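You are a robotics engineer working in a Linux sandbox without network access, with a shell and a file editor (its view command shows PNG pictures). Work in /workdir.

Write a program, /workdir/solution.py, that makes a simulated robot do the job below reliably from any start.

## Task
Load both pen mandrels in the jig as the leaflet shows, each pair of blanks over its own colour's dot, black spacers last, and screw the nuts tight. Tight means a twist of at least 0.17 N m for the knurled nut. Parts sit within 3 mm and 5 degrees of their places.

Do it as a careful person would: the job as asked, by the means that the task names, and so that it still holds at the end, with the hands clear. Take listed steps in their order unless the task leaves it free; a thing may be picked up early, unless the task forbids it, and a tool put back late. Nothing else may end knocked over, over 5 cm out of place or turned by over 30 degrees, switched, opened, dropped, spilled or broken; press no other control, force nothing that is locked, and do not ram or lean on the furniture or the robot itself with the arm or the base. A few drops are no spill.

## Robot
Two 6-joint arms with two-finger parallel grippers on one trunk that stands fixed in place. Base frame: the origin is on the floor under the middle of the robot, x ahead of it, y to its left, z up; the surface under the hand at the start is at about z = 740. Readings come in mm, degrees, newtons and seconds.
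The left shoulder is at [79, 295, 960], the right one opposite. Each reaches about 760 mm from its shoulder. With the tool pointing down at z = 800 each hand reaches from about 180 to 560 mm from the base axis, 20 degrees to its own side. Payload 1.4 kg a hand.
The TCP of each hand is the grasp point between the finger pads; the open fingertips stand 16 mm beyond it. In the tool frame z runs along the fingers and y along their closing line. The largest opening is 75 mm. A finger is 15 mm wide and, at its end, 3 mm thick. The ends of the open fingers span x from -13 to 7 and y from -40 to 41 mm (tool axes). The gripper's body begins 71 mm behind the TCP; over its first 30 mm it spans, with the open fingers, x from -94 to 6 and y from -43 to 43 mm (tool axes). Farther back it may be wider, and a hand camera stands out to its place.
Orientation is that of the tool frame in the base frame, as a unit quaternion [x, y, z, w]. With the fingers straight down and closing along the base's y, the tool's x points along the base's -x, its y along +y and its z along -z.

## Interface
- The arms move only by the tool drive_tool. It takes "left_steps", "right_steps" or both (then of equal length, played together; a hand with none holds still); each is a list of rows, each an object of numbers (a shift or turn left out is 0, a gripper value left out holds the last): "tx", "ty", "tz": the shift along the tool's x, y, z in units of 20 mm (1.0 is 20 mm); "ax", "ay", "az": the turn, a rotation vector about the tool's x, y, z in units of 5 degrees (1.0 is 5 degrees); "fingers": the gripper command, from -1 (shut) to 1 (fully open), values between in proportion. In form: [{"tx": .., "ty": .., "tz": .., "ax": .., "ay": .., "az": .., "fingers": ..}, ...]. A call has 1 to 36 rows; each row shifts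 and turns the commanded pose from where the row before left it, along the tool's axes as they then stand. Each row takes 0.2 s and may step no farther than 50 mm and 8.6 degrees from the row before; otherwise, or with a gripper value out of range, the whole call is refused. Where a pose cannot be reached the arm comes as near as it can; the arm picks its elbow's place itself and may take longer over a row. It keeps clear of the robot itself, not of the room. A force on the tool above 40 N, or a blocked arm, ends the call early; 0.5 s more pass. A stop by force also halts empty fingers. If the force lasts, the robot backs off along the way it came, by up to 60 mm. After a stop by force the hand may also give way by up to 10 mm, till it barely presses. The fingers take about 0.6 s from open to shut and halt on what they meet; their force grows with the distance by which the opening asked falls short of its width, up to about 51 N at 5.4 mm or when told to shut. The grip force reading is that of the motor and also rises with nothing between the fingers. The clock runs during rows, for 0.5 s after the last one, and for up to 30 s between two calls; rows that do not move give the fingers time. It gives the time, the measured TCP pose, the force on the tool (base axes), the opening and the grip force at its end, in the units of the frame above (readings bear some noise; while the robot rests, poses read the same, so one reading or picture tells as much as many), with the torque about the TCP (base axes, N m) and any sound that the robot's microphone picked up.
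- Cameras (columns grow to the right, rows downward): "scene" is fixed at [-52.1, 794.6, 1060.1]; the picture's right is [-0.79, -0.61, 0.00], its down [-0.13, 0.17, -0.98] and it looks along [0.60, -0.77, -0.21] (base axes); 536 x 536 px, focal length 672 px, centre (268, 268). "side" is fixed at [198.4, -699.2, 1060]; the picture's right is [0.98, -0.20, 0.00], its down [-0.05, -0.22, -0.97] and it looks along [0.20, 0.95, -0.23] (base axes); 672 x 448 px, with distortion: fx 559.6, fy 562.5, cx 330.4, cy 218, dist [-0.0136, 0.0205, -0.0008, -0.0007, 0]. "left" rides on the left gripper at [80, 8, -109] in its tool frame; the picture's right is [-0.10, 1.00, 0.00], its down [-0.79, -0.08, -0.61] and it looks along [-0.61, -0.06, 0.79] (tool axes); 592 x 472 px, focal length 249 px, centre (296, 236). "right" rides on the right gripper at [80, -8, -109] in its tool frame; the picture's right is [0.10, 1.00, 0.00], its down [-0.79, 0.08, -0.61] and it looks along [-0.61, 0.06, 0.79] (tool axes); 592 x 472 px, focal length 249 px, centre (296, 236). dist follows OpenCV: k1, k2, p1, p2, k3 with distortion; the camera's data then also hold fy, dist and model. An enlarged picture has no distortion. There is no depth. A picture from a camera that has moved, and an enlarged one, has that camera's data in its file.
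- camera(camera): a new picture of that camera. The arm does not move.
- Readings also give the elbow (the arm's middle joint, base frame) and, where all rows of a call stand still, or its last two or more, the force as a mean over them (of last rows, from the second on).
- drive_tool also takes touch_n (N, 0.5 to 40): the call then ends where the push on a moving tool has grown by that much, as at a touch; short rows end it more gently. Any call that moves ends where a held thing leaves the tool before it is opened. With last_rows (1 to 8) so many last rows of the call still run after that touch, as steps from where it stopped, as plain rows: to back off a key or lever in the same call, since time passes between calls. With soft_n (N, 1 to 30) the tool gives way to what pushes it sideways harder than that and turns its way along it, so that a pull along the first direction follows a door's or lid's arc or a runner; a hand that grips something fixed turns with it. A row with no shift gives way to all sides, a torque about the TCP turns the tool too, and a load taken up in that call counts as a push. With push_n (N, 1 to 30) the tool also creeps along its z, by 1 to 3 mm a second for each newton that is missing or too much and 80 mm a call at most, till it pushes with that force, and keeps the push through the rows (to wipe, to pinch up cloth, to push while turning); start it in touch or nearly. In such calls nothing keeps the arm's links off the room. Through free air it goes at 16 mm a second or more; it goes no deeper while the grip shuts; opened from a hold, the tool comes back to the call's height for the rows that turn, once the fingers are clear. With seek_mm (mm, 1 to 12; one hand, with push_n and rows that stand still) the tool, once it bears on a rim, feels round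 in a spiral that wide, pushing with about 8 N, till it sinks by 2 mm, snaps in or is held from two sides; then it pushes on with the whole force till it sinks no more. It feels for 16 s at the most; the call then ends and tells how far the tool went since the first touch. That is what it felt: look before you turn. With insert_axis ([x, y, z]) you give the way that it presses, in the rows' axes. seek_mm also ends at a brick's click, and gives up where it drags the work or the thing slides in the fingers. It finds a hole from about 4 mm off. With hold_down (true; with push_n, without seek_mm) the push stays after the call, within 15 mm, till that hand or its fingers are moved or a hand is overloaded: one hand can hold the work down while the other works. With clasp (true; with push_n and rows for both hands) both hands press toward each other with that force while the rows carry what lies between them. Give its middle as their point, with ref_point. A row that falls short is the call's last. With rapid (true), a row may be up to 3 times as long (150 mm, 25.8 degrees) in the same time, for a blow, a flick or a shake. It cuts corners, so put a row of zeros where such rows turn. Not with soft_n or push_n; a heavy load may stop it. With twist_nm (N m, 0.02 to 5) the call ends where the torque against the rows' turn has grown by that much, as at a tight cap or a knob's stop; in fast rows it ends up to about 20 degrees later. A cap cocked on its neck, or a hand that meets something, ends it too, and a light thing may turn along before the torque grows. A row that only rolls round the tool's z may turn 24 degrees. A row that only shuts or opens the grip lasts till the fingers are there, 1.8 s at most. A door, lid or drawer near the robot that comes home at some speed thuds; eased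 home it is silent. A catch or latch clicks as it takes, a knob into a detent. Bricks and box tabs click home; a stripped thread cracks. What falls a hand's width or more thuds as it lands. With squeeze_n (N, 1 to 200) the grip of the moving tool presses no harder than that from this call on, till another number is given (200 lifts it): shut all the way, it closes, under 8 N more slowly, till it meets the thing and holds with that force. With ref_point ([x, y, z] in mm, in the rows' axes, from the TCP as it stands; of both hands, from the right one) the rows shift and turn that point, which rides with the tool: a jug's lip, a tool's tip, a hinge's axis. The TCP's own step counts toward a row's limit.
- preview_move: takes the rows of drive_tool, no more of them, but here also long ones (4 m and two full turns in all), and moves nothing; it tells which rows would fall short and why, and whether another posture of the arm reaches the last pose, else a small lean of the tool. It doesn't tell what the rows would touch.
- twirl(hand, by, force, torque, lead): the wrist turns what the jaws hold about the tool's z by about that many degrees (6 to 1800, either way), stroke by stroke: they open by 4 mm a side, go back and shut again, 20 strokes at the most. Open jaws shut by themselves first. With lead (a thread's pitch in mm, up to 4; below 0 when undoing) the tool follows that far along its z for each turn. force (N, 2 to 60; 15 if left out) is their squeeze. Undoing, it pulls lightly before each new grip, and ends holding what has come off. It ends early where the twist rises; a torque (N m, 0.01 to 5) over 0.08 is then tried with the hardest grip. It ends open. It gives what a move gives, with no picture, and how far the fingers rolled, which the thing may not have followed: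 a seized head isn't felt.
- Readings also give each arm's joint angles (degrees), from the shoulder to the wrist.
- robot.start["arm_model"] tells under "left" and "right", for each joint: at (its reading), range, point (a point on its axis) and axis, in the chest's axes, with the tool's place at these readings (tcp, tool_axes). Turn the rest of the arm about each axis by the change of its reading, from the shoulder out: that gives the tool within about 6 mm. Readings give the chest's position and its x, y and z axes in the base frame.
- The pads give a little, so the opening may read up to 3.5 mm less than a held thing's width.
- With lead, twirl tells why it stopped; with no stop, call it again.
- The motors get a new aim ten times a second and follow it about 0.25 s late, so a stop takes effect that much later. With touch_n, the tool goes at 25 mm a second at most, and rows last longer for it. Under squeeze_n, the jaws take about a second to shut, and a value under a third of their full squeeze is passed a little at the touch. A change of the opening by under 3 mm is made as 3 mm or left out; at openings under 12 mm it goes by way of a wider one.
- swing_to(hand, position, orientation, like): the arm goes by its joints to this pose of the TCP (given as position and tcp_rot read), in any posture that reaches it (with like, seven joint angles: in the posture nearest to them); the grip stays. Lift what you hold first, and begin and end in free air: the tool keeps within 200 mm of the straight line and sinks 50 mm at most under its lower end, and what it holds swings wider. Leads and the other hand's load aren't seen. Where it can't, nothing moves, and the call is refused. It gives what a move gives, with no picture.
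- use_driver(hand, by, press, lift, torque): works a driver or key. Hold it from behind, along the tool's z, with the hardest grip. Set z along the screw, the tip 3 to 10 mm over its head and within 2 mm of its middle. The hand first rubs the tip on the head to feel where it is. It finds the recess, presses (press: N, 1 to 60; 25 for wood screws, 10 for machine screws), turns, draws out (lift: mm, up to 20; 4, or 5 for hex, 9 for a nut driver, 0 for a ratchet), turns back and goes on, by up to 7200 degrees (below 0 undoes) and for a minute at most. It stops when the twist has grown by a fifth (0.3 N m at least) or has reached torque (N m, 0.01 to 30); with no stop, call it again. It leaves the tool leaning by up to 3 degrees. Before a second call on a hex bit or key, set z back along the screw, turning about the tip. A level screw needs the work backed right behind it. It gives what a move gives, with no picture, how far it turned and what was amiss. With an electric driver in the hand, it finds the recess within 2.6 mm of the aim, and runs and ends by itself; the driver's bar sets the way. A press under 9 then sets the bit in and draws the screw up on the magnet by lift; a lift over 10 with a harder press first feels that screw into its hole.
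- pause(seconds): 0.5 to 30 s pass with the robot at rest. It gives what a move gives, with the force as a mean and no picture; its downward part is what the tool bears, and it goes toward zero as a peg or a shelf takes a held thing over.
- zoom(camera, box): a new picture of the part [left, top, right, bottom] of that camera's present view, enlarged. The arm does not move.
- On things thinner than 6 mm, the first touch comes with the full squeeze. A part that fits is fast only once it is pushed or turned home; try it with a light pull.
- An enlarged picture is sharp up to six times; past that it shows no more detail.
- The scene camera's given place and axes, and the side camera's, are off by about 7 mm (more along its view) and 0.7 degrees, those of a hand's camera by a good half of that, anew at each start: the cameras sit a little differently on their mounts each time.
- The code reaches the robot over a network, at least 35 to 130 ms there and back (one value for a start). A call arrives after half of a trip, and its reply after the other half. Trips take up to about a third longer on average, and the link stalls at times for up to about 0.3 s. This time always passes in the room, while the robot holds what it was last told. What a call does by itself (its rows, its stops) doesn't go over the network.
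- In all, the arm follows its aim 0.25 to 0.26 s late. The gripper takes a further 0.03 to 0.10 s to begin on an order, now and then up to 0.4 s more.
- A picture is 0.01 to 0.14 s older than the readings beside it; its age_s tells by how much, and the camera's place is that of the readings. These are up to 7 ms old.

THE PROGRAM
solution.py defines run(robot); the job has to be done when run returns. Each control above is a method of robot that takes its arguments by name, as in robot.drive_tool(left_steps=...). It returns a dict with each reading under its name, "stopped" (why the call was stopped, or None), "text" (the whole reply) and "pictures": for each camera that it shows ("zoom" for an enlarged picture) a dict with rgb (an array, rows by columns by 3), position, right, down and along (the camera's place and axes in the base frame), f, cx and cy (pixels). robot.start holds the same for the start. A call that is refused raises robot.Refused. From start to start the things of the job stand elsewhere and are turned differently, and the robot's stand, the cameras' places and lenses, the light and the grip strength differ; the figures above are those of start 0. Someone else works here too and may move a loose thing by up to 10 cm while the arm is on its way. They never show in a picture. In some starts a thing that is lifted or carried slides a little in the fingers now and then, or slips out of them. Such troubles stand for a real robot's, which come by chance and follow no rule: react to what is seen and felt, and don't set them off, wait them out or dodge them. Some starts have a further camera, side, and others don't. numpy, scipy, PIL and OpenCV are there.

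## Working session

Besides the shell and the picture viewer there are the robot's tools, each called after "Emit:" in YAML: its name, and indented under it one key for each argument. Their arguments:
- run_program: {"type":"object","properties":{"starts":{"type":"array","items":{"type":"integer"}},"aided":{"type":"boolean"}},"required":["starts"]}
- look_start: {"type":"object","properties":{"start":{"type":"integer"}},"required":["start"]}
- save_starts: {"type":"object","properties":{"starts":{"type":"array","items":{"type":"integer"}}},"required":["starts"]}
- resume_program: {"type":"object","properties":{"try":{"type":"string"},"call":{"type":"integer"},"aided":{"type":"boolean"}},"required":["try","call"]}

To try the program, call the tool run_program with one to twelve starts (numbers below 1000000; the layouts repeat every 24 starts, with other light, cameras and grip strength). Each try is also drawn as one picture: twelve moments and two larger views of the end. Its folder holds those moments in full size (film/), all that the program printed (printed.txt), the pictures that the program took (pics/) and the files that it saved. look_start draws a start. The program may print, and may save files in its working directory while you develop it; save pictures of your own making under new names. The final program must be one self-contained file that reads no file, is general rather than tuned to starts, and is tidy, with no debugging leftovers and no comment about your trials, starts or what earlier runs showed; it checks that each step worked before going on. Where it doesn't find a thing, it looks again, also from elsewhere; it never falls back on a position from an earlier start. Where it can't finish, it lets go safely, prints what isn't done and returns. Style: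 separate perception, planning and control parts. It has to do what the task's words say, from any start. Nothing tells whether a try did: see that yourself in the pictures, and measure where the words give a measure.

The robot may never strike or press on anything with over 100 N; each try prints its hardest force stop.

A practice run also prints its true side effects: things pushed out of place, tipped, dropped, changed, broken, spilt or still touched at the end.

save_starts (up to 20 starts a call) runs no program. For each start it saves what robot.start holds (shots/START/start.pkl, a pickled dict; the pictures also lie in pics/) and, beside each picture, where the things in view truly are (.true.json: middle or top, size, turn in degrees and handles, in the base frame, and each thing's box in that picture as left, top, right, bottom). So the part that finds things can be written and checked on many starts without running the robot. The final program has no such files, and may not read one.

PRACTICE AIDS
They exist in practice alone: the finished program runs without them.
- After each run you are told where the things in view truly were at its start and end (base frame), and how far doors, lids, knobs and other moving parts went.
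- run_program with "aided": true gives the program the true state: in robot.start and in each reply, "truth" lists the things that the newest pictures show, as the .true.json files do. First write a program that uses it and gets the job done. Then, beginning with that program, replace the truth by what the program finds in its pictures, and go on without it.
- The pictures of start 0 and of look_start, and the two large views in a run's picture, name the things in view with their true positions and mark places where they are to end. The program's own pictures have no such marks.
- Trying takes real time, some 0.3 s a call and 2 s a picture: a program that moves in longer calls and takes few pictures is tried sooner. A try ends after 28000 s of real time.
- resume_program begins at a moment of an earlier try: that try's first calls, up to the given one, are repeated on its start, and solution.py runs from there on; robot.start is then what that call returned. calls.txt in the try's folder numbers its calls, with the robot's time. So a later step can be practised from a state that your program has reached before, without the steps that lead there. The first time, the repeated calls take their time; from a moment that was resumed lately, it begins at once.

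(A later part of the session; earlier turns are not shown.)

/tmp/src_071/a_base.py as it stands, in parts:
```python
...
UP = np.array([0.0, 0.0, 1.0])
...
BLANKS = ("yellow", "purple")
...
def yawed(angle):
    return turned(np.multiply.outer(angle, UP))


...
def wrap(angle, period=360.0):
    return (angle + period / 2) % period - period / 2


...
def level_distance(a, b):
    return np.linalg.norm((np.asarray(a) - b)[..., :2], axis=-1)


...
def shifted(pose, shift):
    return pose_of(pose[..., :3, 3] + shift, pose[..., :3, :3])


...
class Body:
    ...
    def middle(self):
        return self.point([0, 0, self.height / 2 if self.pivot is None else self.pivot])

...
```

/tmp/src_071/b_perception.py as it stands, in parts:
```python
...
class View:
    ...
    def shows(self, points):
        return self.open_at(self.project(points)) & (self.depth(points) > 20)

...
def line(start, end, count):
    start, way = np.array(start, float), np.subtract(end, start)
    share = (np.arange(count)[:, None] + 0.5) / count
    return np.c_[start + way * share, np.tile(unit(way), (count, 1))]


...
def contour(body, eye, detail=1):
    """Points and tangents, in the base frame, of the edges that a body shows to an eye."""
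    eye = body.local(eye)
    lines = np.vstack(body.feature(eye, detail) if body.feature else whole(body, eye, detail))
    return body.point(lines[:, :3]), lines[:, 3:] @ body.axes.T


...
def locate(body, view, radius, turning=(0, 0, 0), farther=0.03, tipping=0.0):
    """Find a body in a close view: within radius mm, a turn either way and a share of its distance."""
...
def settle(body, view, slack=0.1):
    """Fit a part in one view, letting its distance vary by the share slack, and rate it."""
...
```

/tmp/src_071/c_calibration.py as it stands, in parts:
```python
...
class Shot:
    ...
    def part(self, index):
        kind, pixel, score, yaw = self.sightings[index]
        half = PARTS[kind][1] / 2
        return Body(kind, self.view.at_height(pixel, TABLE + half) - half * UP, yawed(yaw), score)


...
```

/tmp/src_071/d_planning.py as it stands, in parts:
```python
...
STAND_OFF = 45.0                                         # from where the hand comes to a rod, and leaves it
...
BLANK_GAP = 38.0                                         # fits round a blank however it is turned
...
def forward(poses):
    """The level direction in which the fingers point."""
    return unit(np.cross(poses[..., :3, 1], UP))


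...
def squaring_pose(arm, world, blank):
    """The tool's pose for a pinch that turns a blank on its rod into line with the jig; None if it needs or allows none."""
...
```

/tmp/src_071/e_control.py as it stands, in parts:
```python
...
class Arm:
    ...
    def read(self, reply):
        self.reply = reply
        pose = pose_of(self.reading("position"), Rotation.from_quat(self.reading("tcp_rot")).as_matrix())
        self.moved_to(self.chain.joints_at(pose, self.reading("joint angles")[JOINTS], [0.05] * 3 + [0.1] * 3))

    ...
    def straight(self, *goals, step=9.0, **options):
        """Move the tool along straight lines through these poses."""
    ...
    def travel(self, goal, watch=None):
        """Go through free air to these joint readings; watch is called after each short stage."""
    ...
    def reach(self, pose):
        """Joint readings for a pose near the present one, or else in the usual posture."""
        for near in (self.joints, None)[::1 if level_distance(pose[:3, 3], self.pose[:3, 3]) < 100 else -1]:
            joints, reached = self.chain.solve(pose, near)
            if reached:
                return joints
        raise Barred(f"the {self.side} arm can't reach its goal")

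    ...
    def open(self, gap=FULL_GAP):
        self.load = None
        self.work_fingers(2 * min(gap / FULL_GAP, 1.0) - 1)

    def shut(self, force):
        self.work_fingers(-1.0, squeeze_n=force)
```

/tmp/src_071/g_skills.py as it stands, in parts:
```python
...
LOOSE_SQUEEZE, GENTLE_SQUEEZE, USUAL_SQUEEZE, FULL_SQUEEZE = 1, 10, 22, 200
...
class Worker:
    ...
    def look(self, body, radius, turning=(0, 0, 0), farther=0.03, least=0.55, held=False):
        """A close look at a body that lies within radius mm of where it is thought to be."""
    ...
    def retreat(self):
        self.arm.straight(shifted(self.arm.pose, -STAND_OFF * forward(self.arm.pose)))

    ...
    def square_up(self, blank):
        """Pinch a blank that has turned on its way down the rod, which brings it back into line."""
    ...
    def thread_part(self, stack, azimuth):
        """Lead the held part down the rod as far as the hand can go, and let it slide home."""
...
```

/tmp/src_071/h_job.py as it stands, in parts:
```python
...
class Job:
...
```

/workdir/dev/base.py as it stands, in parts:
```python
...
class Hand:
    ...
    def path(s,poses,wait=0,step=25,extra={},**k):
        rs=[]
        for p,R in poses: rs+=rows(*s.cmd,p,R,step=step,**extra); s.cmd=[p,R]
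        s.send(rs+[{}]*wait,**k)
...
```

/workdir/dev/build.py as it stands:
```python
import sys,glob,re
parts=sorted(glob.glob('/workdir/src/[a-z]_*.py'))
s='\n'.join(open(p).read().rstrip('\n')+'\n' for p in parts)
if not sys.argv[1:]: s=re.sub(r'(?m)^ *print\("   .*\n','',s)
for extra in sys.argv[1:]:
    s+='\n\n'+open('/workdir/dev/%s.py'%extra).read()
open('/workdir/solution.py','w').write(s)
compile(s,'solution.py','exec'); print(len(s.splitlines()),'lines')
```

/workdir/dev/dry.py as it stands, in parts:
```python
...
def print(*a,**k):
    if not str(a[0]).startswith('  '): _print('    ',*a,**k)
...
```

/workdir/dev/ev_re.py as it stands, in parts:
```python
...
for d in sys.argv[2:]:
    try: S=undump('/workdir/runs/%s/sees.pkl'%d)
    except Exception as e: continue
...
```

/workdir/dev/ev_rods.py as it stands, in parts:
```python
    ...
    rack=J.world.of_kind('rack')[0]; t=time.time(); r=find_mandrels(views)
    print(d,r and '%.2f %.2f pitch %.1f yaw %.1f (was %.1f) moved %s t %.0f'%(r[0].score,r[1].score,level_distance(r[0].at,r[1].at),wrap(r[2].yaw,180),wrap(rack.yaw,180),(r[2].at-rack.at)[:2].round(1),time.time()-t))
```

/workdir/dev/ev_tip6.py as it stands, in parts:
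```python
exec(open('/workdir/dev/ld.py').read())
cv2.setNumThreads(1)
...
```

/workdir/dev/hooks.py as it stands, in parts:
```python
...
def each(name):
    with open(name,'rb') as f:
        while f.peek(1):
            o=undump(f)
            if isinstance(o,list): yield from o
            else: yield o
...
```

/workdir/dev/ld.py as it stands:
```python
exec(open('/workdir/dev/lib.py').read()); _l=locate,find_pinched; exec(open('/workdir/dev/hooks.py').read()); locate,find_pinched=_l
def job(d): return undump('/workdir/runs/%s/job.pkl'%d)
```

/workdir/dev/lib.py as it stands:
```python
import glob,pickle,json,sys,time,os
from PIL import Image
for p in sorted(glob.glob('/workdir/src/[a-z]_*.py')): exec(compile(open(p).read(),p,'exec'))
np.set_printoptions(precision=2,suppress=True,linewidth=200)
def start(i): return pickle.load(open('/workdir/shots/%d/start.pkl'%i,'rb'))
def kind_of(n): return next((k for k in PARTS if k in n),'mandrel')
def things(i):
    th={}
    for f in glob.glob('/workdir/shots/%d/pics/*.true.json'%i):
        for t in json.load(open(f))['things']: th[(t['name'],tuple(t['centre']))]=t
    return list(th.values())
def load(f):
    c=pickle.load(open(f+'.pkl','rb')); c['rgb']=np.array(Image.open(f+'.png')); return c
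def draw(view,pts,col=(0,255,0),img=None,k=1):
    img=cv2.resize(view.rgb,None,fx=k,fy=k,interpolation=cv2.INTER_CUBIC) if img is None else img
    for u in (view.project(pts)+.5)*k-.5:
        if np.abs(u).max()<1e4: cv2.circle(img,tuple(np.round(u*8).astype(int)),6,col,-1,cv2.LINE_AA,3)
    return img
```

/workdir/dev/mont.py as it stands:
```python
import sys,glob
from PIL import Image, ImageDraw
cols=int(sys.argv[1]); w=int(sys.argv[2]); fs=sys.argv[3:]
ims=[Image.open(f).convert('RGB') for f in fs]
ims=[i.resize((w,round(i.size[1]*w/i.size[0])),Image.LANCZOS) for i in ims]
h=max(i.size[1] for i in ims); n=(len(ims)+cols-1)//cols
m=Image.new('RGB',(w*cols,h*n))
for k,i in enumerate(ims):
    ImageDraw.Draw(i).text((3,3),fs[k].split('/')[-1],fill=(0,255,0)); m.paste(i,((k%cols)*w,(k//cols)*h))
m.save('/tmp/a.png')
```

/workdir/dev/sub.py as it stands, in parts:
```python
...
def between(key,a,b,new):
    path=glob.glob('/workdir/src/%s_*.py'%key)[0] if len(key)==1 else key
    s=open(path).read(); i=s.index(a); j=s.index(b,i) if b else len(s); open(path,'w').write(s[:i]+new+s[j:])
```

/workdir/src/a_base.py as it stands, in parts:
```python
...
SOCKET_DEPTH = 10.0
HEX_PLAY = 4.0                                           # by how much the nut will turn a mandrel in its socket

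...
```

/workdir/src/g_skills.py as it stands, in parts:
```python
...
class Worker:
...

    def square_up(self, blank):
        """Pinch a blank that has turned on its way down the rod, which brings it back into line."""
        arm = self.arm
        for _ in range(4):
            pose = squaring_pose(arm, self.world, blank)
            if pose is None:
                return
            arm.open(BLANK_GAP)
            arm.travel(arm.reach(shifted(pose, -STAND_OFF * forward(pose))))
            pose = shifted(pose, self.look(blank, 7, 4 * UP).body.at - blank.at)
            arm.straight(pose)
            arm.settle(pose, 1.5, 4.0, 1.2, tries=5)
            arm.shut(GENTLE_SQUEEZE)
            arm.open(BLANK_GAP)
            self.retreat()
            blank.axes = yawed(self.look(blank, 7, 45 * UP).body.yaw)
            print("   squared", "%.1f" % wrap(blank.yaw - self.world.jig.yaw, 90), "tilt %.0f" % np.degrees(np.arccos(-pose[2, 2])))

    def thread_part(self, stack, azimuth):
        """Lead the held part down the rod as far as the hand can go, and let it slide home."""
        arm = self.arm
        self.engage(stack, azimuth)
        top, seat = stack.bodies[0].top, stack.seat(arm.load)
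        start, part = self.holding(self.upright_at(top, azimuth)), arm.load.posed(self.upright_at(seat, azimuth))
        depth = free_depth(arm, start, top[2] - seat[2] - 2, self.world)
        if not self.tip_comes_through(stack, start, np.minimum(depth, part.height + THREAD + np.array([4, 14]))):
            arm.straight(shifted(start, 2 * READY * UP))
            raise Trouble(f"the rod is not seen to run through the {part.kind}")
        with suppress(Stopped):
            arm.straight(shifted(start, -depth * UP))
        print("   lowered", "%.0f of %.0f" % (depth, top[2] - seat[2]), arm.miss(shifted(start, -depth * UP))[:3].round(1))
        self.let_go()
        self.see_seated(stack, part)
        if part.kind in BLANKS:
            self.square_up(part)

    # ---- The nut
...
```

```bash
cd /workdir; cat > /tmp/t.py <<'EOF'
exec(open('/workdir/dev/ld.py').read())
for d,col,first in (('071_start154','yellow',138),('071_start163','purple',176)):
    J=job(d); S=[s for s in J.world.stacks if s.colour==col][0]; B=S.bodies[4]; print(d,'jig yaw %.1f'%J.world.jig.yaw)
    for e in each('/workdir/runs/%s/sees.pkl'%d):
        n,body,f,v=e[1:5]
        if n<first or level_distance(f.middle,B.at)>15: continue
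        b=replace(B,at=np.r_[f.middle[:2],B.at[2]])
        sh=v.shows(contour(b,v.eye)[0]).mean()
        if sh>.15:
            r=locate(b,v,5,15*UP,0.03,0)
            print('  ',n,f.kind,'shown %.2f'%sh,'yaw %.1f'%wrap(r.yaw-J.world.jig.yaw,90),'%.2f'%r.score)
EOF
python3 /tmp/t.py
```

```text
071_start154 jig yaw 1.3
   138 mandrel shown 0.24 yaw -5.1 0.00
   139 mandrel shown 0.30 yaw -6.2 0.00
   140 mandrel shown 0.30 yaw -4.7 0.00
   141 mandrel shown 0.28 yaw -4.5 0.00
   142 mandrel shown 0.26 yaw -4.2 0.00
   143 mandrel shown 0.33 yaw -4.1 0.00
   144 mandrel shown 0.28 yaw -4.4 0.00
   145 mandrel shown 0.33 yaw -6.6 0.00
   147 mandrel shown 0.22 yaw -3.8 0.00
   148 mandrel shown 0.33 yaw -4.6 0.00
   149 mandrel shown 0.26 yaw -3.9 0.00
   150 mandrel shown 0.30 yaw -3.7 0.00
   151 mandrel shown 0.28 yaw -3.5 0.00
   153 yellow shown 1.00 yaw -1.9 0.97
   154 yellow shown 1.00 yaw 3.6 0.94
   155 yellow shown 1.00 yaw 3.5 0.94
   171 mandrel shown 0.46 yaw 3.8 0.00
   173 mandrel shown 0.18 yaw -1.2 0.00
   174 mandrel shown 0.26 yaw 3.3 0.00
   176 steel shown 0.66 yaw 5.4 0.62
   198 spacer shown 0.56 yaw -1.2 0.00
   222 mandrel shown 0.50 yaw -4.0 0.00
   224 mandrel shown 0.40 yaw -3.7 0.00
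   225 mandrel shown 0.48 yaw -0.1 0.00
071_start163 jig yaw 0.9
   176 mandrel shown 0.30 yaw -7.0 0.00
   177 mandrel shown 0.26 yaw -7.8 0.00
   179 purple shown 1.00 yaw 2.0 0.93
   184 mandrel shown 0.48 yaw 3.9 0.00
   186 mandrel shown 0.24 yaw -8.5 0.00
   187 mandrel shown 0.26 yaw -5.3 0.00
   188 mandrel shown 0.24 yaw 0.1 0.00
   189 mandrel shown 0.24 yaw -11.2 0.00
   190 mandrel shown 0.28 yaw -7.9 0.00
   192 steel shown 0.68 yaw 15.1 0.35
   193 steel shown 0.68 yaw 4.2 0.49
   230 spacer shown 0.56 yaw -3.9 0.00
   234 mandrel shown 0.44 yaw -11.2 0.00
   236 mandrel shown 0.48 yaw -8.6 0.00
   237 mandrel shown 0.44 yaw -7.6 0.00
   238 mandrel shown 0.50 yaw -8.5 0.00
   239 mandrel shown 0.46 yaw -7.3 0.00
```

```bash
cd /workdir; python3 dev/mont.py 3 560 runs/071_start163/see_{179,192,193,230}.jpg runs/071_start154/see_{155,176}.jpg; dev/rd 071_start163 575 596 | cut -c1-150
```

```text
575 978.7 drive l n4 R p[ 535.9   57.  1018.6] F[ 0.  1. -2.] T[-0.01 -0.04 -0.01] gap 11.8 g 21  
577 980.5 drive l n4 R p[ 534.6   57.6 1015.9] F[ 1. -1. -1.] T[ 0.   -0.04 -0.01] gap 11.8 g 21  
578 981.8 drive l n4 R p[ 535.6   57.4 1018.6] F[ 2. -0.  1.] T[-0.01  0.03 -0.02] gap 11.8 g 21  
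579 983.2 drive l n4 R p[ 535.7   57.5 1018.6] F[1. 0. 0.] T[-0.02  0.    0.  ] gap 11.8 g 20  
580 984.5 drive l n4 R p[ 535.2   56.8 1018.7] F[-0.  0.  0.] T[ 0.02  0.01 -0.01] gap 11.8 g 21  
582 986.3 drive l n4 R p[ 535.8   58.1 1018.8] F[ 2. -1.  1.] T[ 0.03 -0.01 -0.01] gap 11.8 g 21  
583 987.6 drive l n4 R p[ 536.2   58.6 1018.6] F[-1.  0. -1.] T[ 0.01 -0.02  0.  ] gap 11.8 g 21  
585 990.0 drive l n7  p[ 537.6   57.6 1001.3] F[-2.  1.  0.] T[-0.04  0.    0.01] gap 11.8 g 21  
586 991.8 drive l n6  p[536.9  56.6 981.3] F[ 4. -2.  1.] T[ 0.05  0.05 -0.04] gap 11.8 g 21  
588 993.8 drive l n4  p[537.1  56.6 976. ] F[ 4. -1.  1.] T[-0.01 -0.01 -0.06] gap 11.8 g 21  
589 995.0 drive l n2  p[538.3  56.5 976.3] F[ 4. -2.  0.] T[-0.03  0.03 -0.05] gap 26.6 g 0  
590 997.1 drive l n8  p[500.6  78.2 978.9] F[ 2. -1.  1.] T[0.02 0.02 0.04] gap 26.6 g 0  
592 998.1 swing l n0  p[500.6  78.3 978.9] F[ 3. -2.  0.] T[0.04 0.03 0.06] gap 26.6 g 0  
593 999.9 drive l n6  p[503.4 104.8 999.7] F[ 0. -2. -2.] T[-0.02 -0.07  0.05] gap 26.6 g 0  
595 1001.2 swing l n0  p[ 503.5  104.8 1000. ] F[-0. -0. -1.] T[-0.04 -0.03  0.04] gap 26.6 g 0  
596 1007.0 drive l n26  p[ 206.4  552.2 1062.6] F[ 1.  1. -1.] T[ 0.02 -0.01 -0.02] gap 26.6 g 0  
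```

View /tmp/a.png

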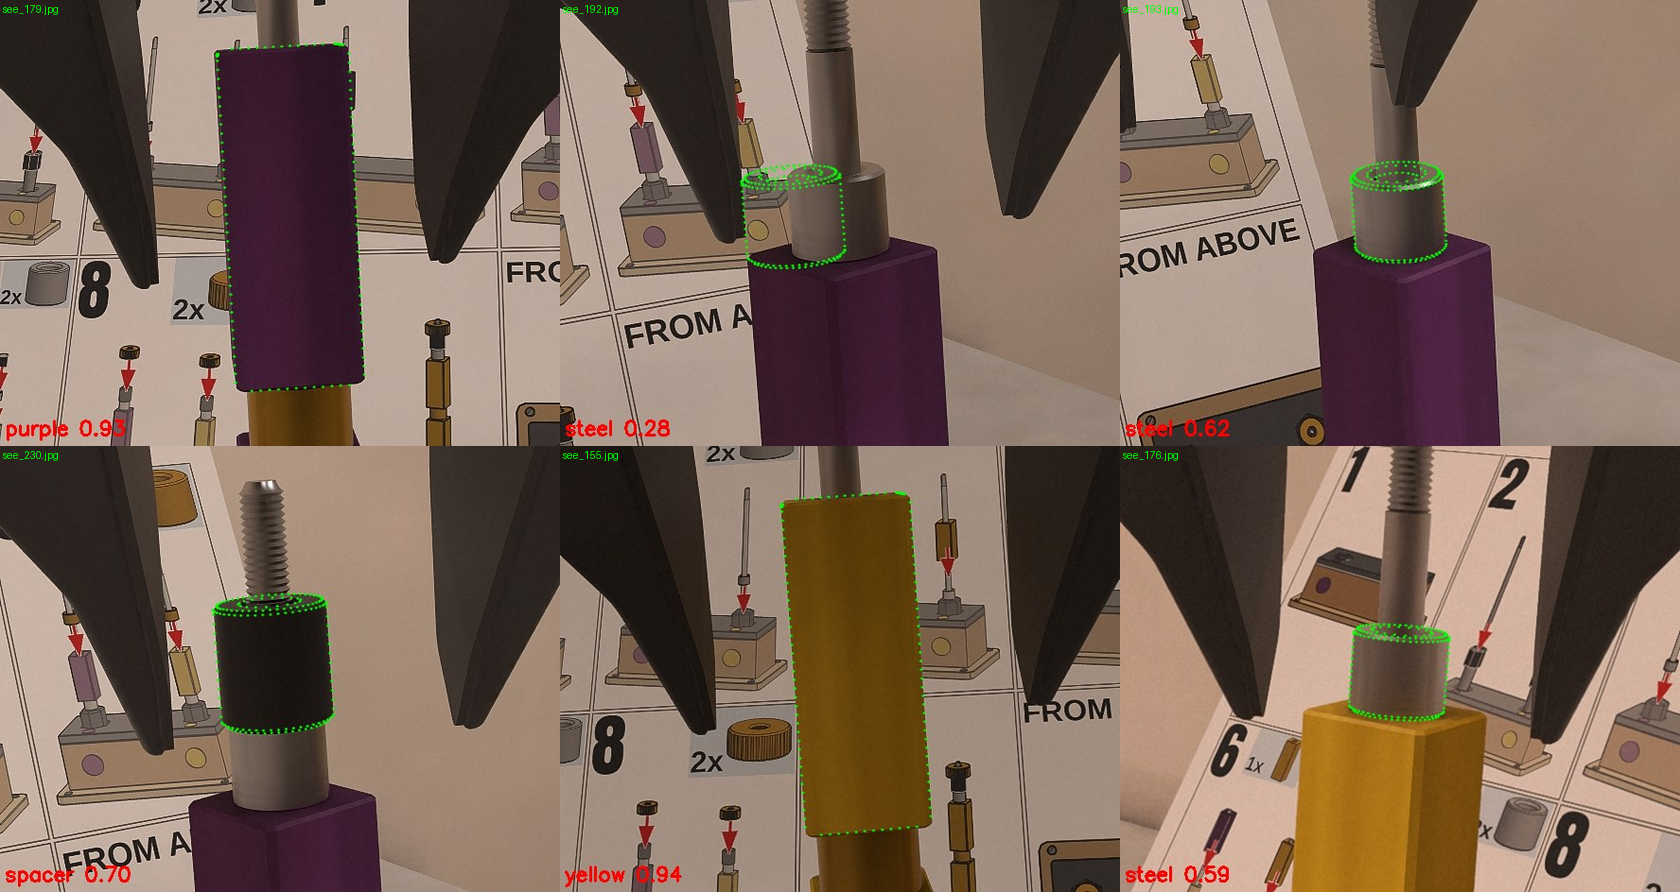

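```bash
cd /workdir; python3 - <<'EOF'
import sys; sys.path.insert(0,'/workdir/dev'); from sub import *
between('g','    def square_up(self, blank):','    def thread_part(','''    def square_up(self, blank):
        """Pinch a blank that has turned on the rod, which brings it back into line."""
        arm = self.arm
        for pinches_left in (4, 3, 2, 1, 0):
            blank.axes = yawed(self.look(blank, 7, 45 * UP).body.yaw)
            print("   blank at", "%.1f" % wrap(blank.yaw - self.world.jig.yaw, 90))
            pose = squaring_pose(arm, self.world, blank) if pinches_left else None
            if pose is None:
                return
            arm.open(BLANK_GAP)
            arm.travel(arm.reach(shifted(pose, -STAND_OFF * forward(pose))))
            pose = shifted(pose, self.look(blank, 7, 4 * UP).body.at - blank.at)
            arm.straight(pose)
            arm.settle(pose, 1.5, 4.0, 1.2, tries=5)
            arm.shut(GENTLE_SQUEEZE)
            arm.open(BLANK_GAP)
            self.retreat()

''')
sub('g','''        if part.kind in BLANKS:
            self.square_up(part)
''','''        if part.kind in (*BLANKS, "spacer"):
            with suppress(Unseen):
                self.square_up([body for body in stack.bodies if body.kind in BLANKS][-1])
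''')
sub('a','HEX_PLAY = 4.0 ','HEX_PLAY = 6.0 ')
EOF
python3 dev/build.py hooks x_full; grep -n 'call 690\|call 722' runs/071_start163/detail.txt; cat dev/x_cont.py dev/x_b2.py; cat dev/x_inject.py | head -50
```

```text
3423 lines
151:  > spacer [431. -80.] l tilt 45 lean 0.0 askew 0.0 az 300.0 330.0 cost 5.1 purple call 690 see 221 t 1155
160:  > nut [380. -10.] l tilt 49 lean 0.0 askew 0.0 az 300.0 0.0 cost 7.1 purple call 722 see 230 t 1210
def cont(robot,path,before=None):
    robot,J=resumed(robot,path+'/job.pkl'); W=J.world; t=time.time()
    for a in J.arms:
        a.robot=robot; a.read(robot.start); a.aim=a.joints; a.command=a.chain.read_pose(a.joints); a.load=None
    for s in W.stacks: s.threaded=getattr(s,'threaded',s.tight)
    J.worker=None; Survey.run=lambda s:None
    try:
        if before: before(J)
        J.work(); print('Both done')
    except (Hopeless,Trouble) as e: print('The job is not done',e)
    except Exception: print(traceback.format_exc()[-900:])
    J.finish(); snap(robot,'end'); dump(J,'job.pkl'); dump([l for l in LOG if l[0]!='see'],'log.pkl')
    print('calls',robot.n,'setbacks',SETB[0],'t %.0f'%robot.t,'real %.0f'%(time.time()-t),[len(s.bodies) for s in W.stacks],[s.tight for s in W.stacks])
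def run(robot):
    def before(J):
        W=J.world; st=[s for s in W.stacks if s.colour=='yellow'][0]; b=st.bodies[2]
        print('calls yaw',b.yaw)
        J.call_up(J.arms[1]).square_up(b); J.worker=None
    cont(robot,'064_start126',before=before)
# lets go of held things on purpose, to practise finding them again
KINDS={'mandrel':2,'steel':1,'yellow':1,'purple':0,'brass':1,'spacer':1,'nut':1}
INJ={'left':None,'rng':None}
_take3=Job.take
def take3(s,T):
    if INJ['rng'] is None: INJ['rng']=np.random.default_rng(int(abs(s.arms[0].robot.start['left_position'][0])*10)+SEED)
    INJ['left']=None; _take3(s,T)
    if KINDS[T.body.kind]>0 and isinstance(T.goal,Stack):
        KINDS[T.body.kind]-=1; INJ['left']=int(INJ['rng'].integers(8,36) if T.body.kind=='mandrel' else INJ['rng'].integers(2,26))
Job.take=take3
_rec=Job.recover
def rec(s): INJ['left']=None; return _rec(s)
Job.recover=rec
_drive=Arm.drive
SEED=0
def drive(s,aims,**o):
    if INJ['left'] is None or s.load is None or o: return _drive(s,aims,**o)
    if len(aims)<=INJ['left']:
        INJ['left']-=len(aims); return _drive(s,aims,**o)
    k=max(INJ['left'],1); INJ['left']=None; _drive(s,aims[:k])
    topple=s.load.kind=='mandrel' and KINDS['mandrel']==0 and TOPPLE
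    print('   INJECT',s.load.kind,s.pose[:3,3].round(),'call',s.robot.n,'topple' if topple else '')
    if topple:
        s.straight(pose_of(s.pose[:3,3]+60*UP,s.pose[:3,:3]@turned([0,INJ['rng'].choice([-12,12]),INJ['rng'].choice([-14,14])])))
        s.read(s.robot.drive_tool(**{s.side+'_steps':[{'fingers':.5},{},{},{}]}))
    else: s.read(s.robot.drive_tool(**{s.side+'_steps':[{'fingers':2*(s.gap+7)/75-1}]}))
    s.read(s.robot.drive_tool(**{s.side+'_steps':[{'fingers':-1.}]}))
    if s.gap<2: raise Stopped('the held thing left (on purpose)')
    if len(aims)>k: _drive(s,aims[k:])
Arm.drive=drive
TOPPLE=True
```

```bash
cd /workdir; cat > dev/x_inj2.py <<'EOF'
TOPPLE=False
_init0=Job.__init__
def init0(s,robot):
    _init0(s,robot); r=np.random.default_rng(int(abs(robot.start['left_position'][0])*10)+7)
    for k in KINDS: KINDS[k]=0
    for k in r.choice(['mandrel','steel','yellow','purple','brass','spacer','nut'],4,replace=False): KINDS[k]=1
Job.__init__=init0
EOF
python3 dev/build.py hooks x_full x_inject x_inj2
```

```text
3465 lines
```

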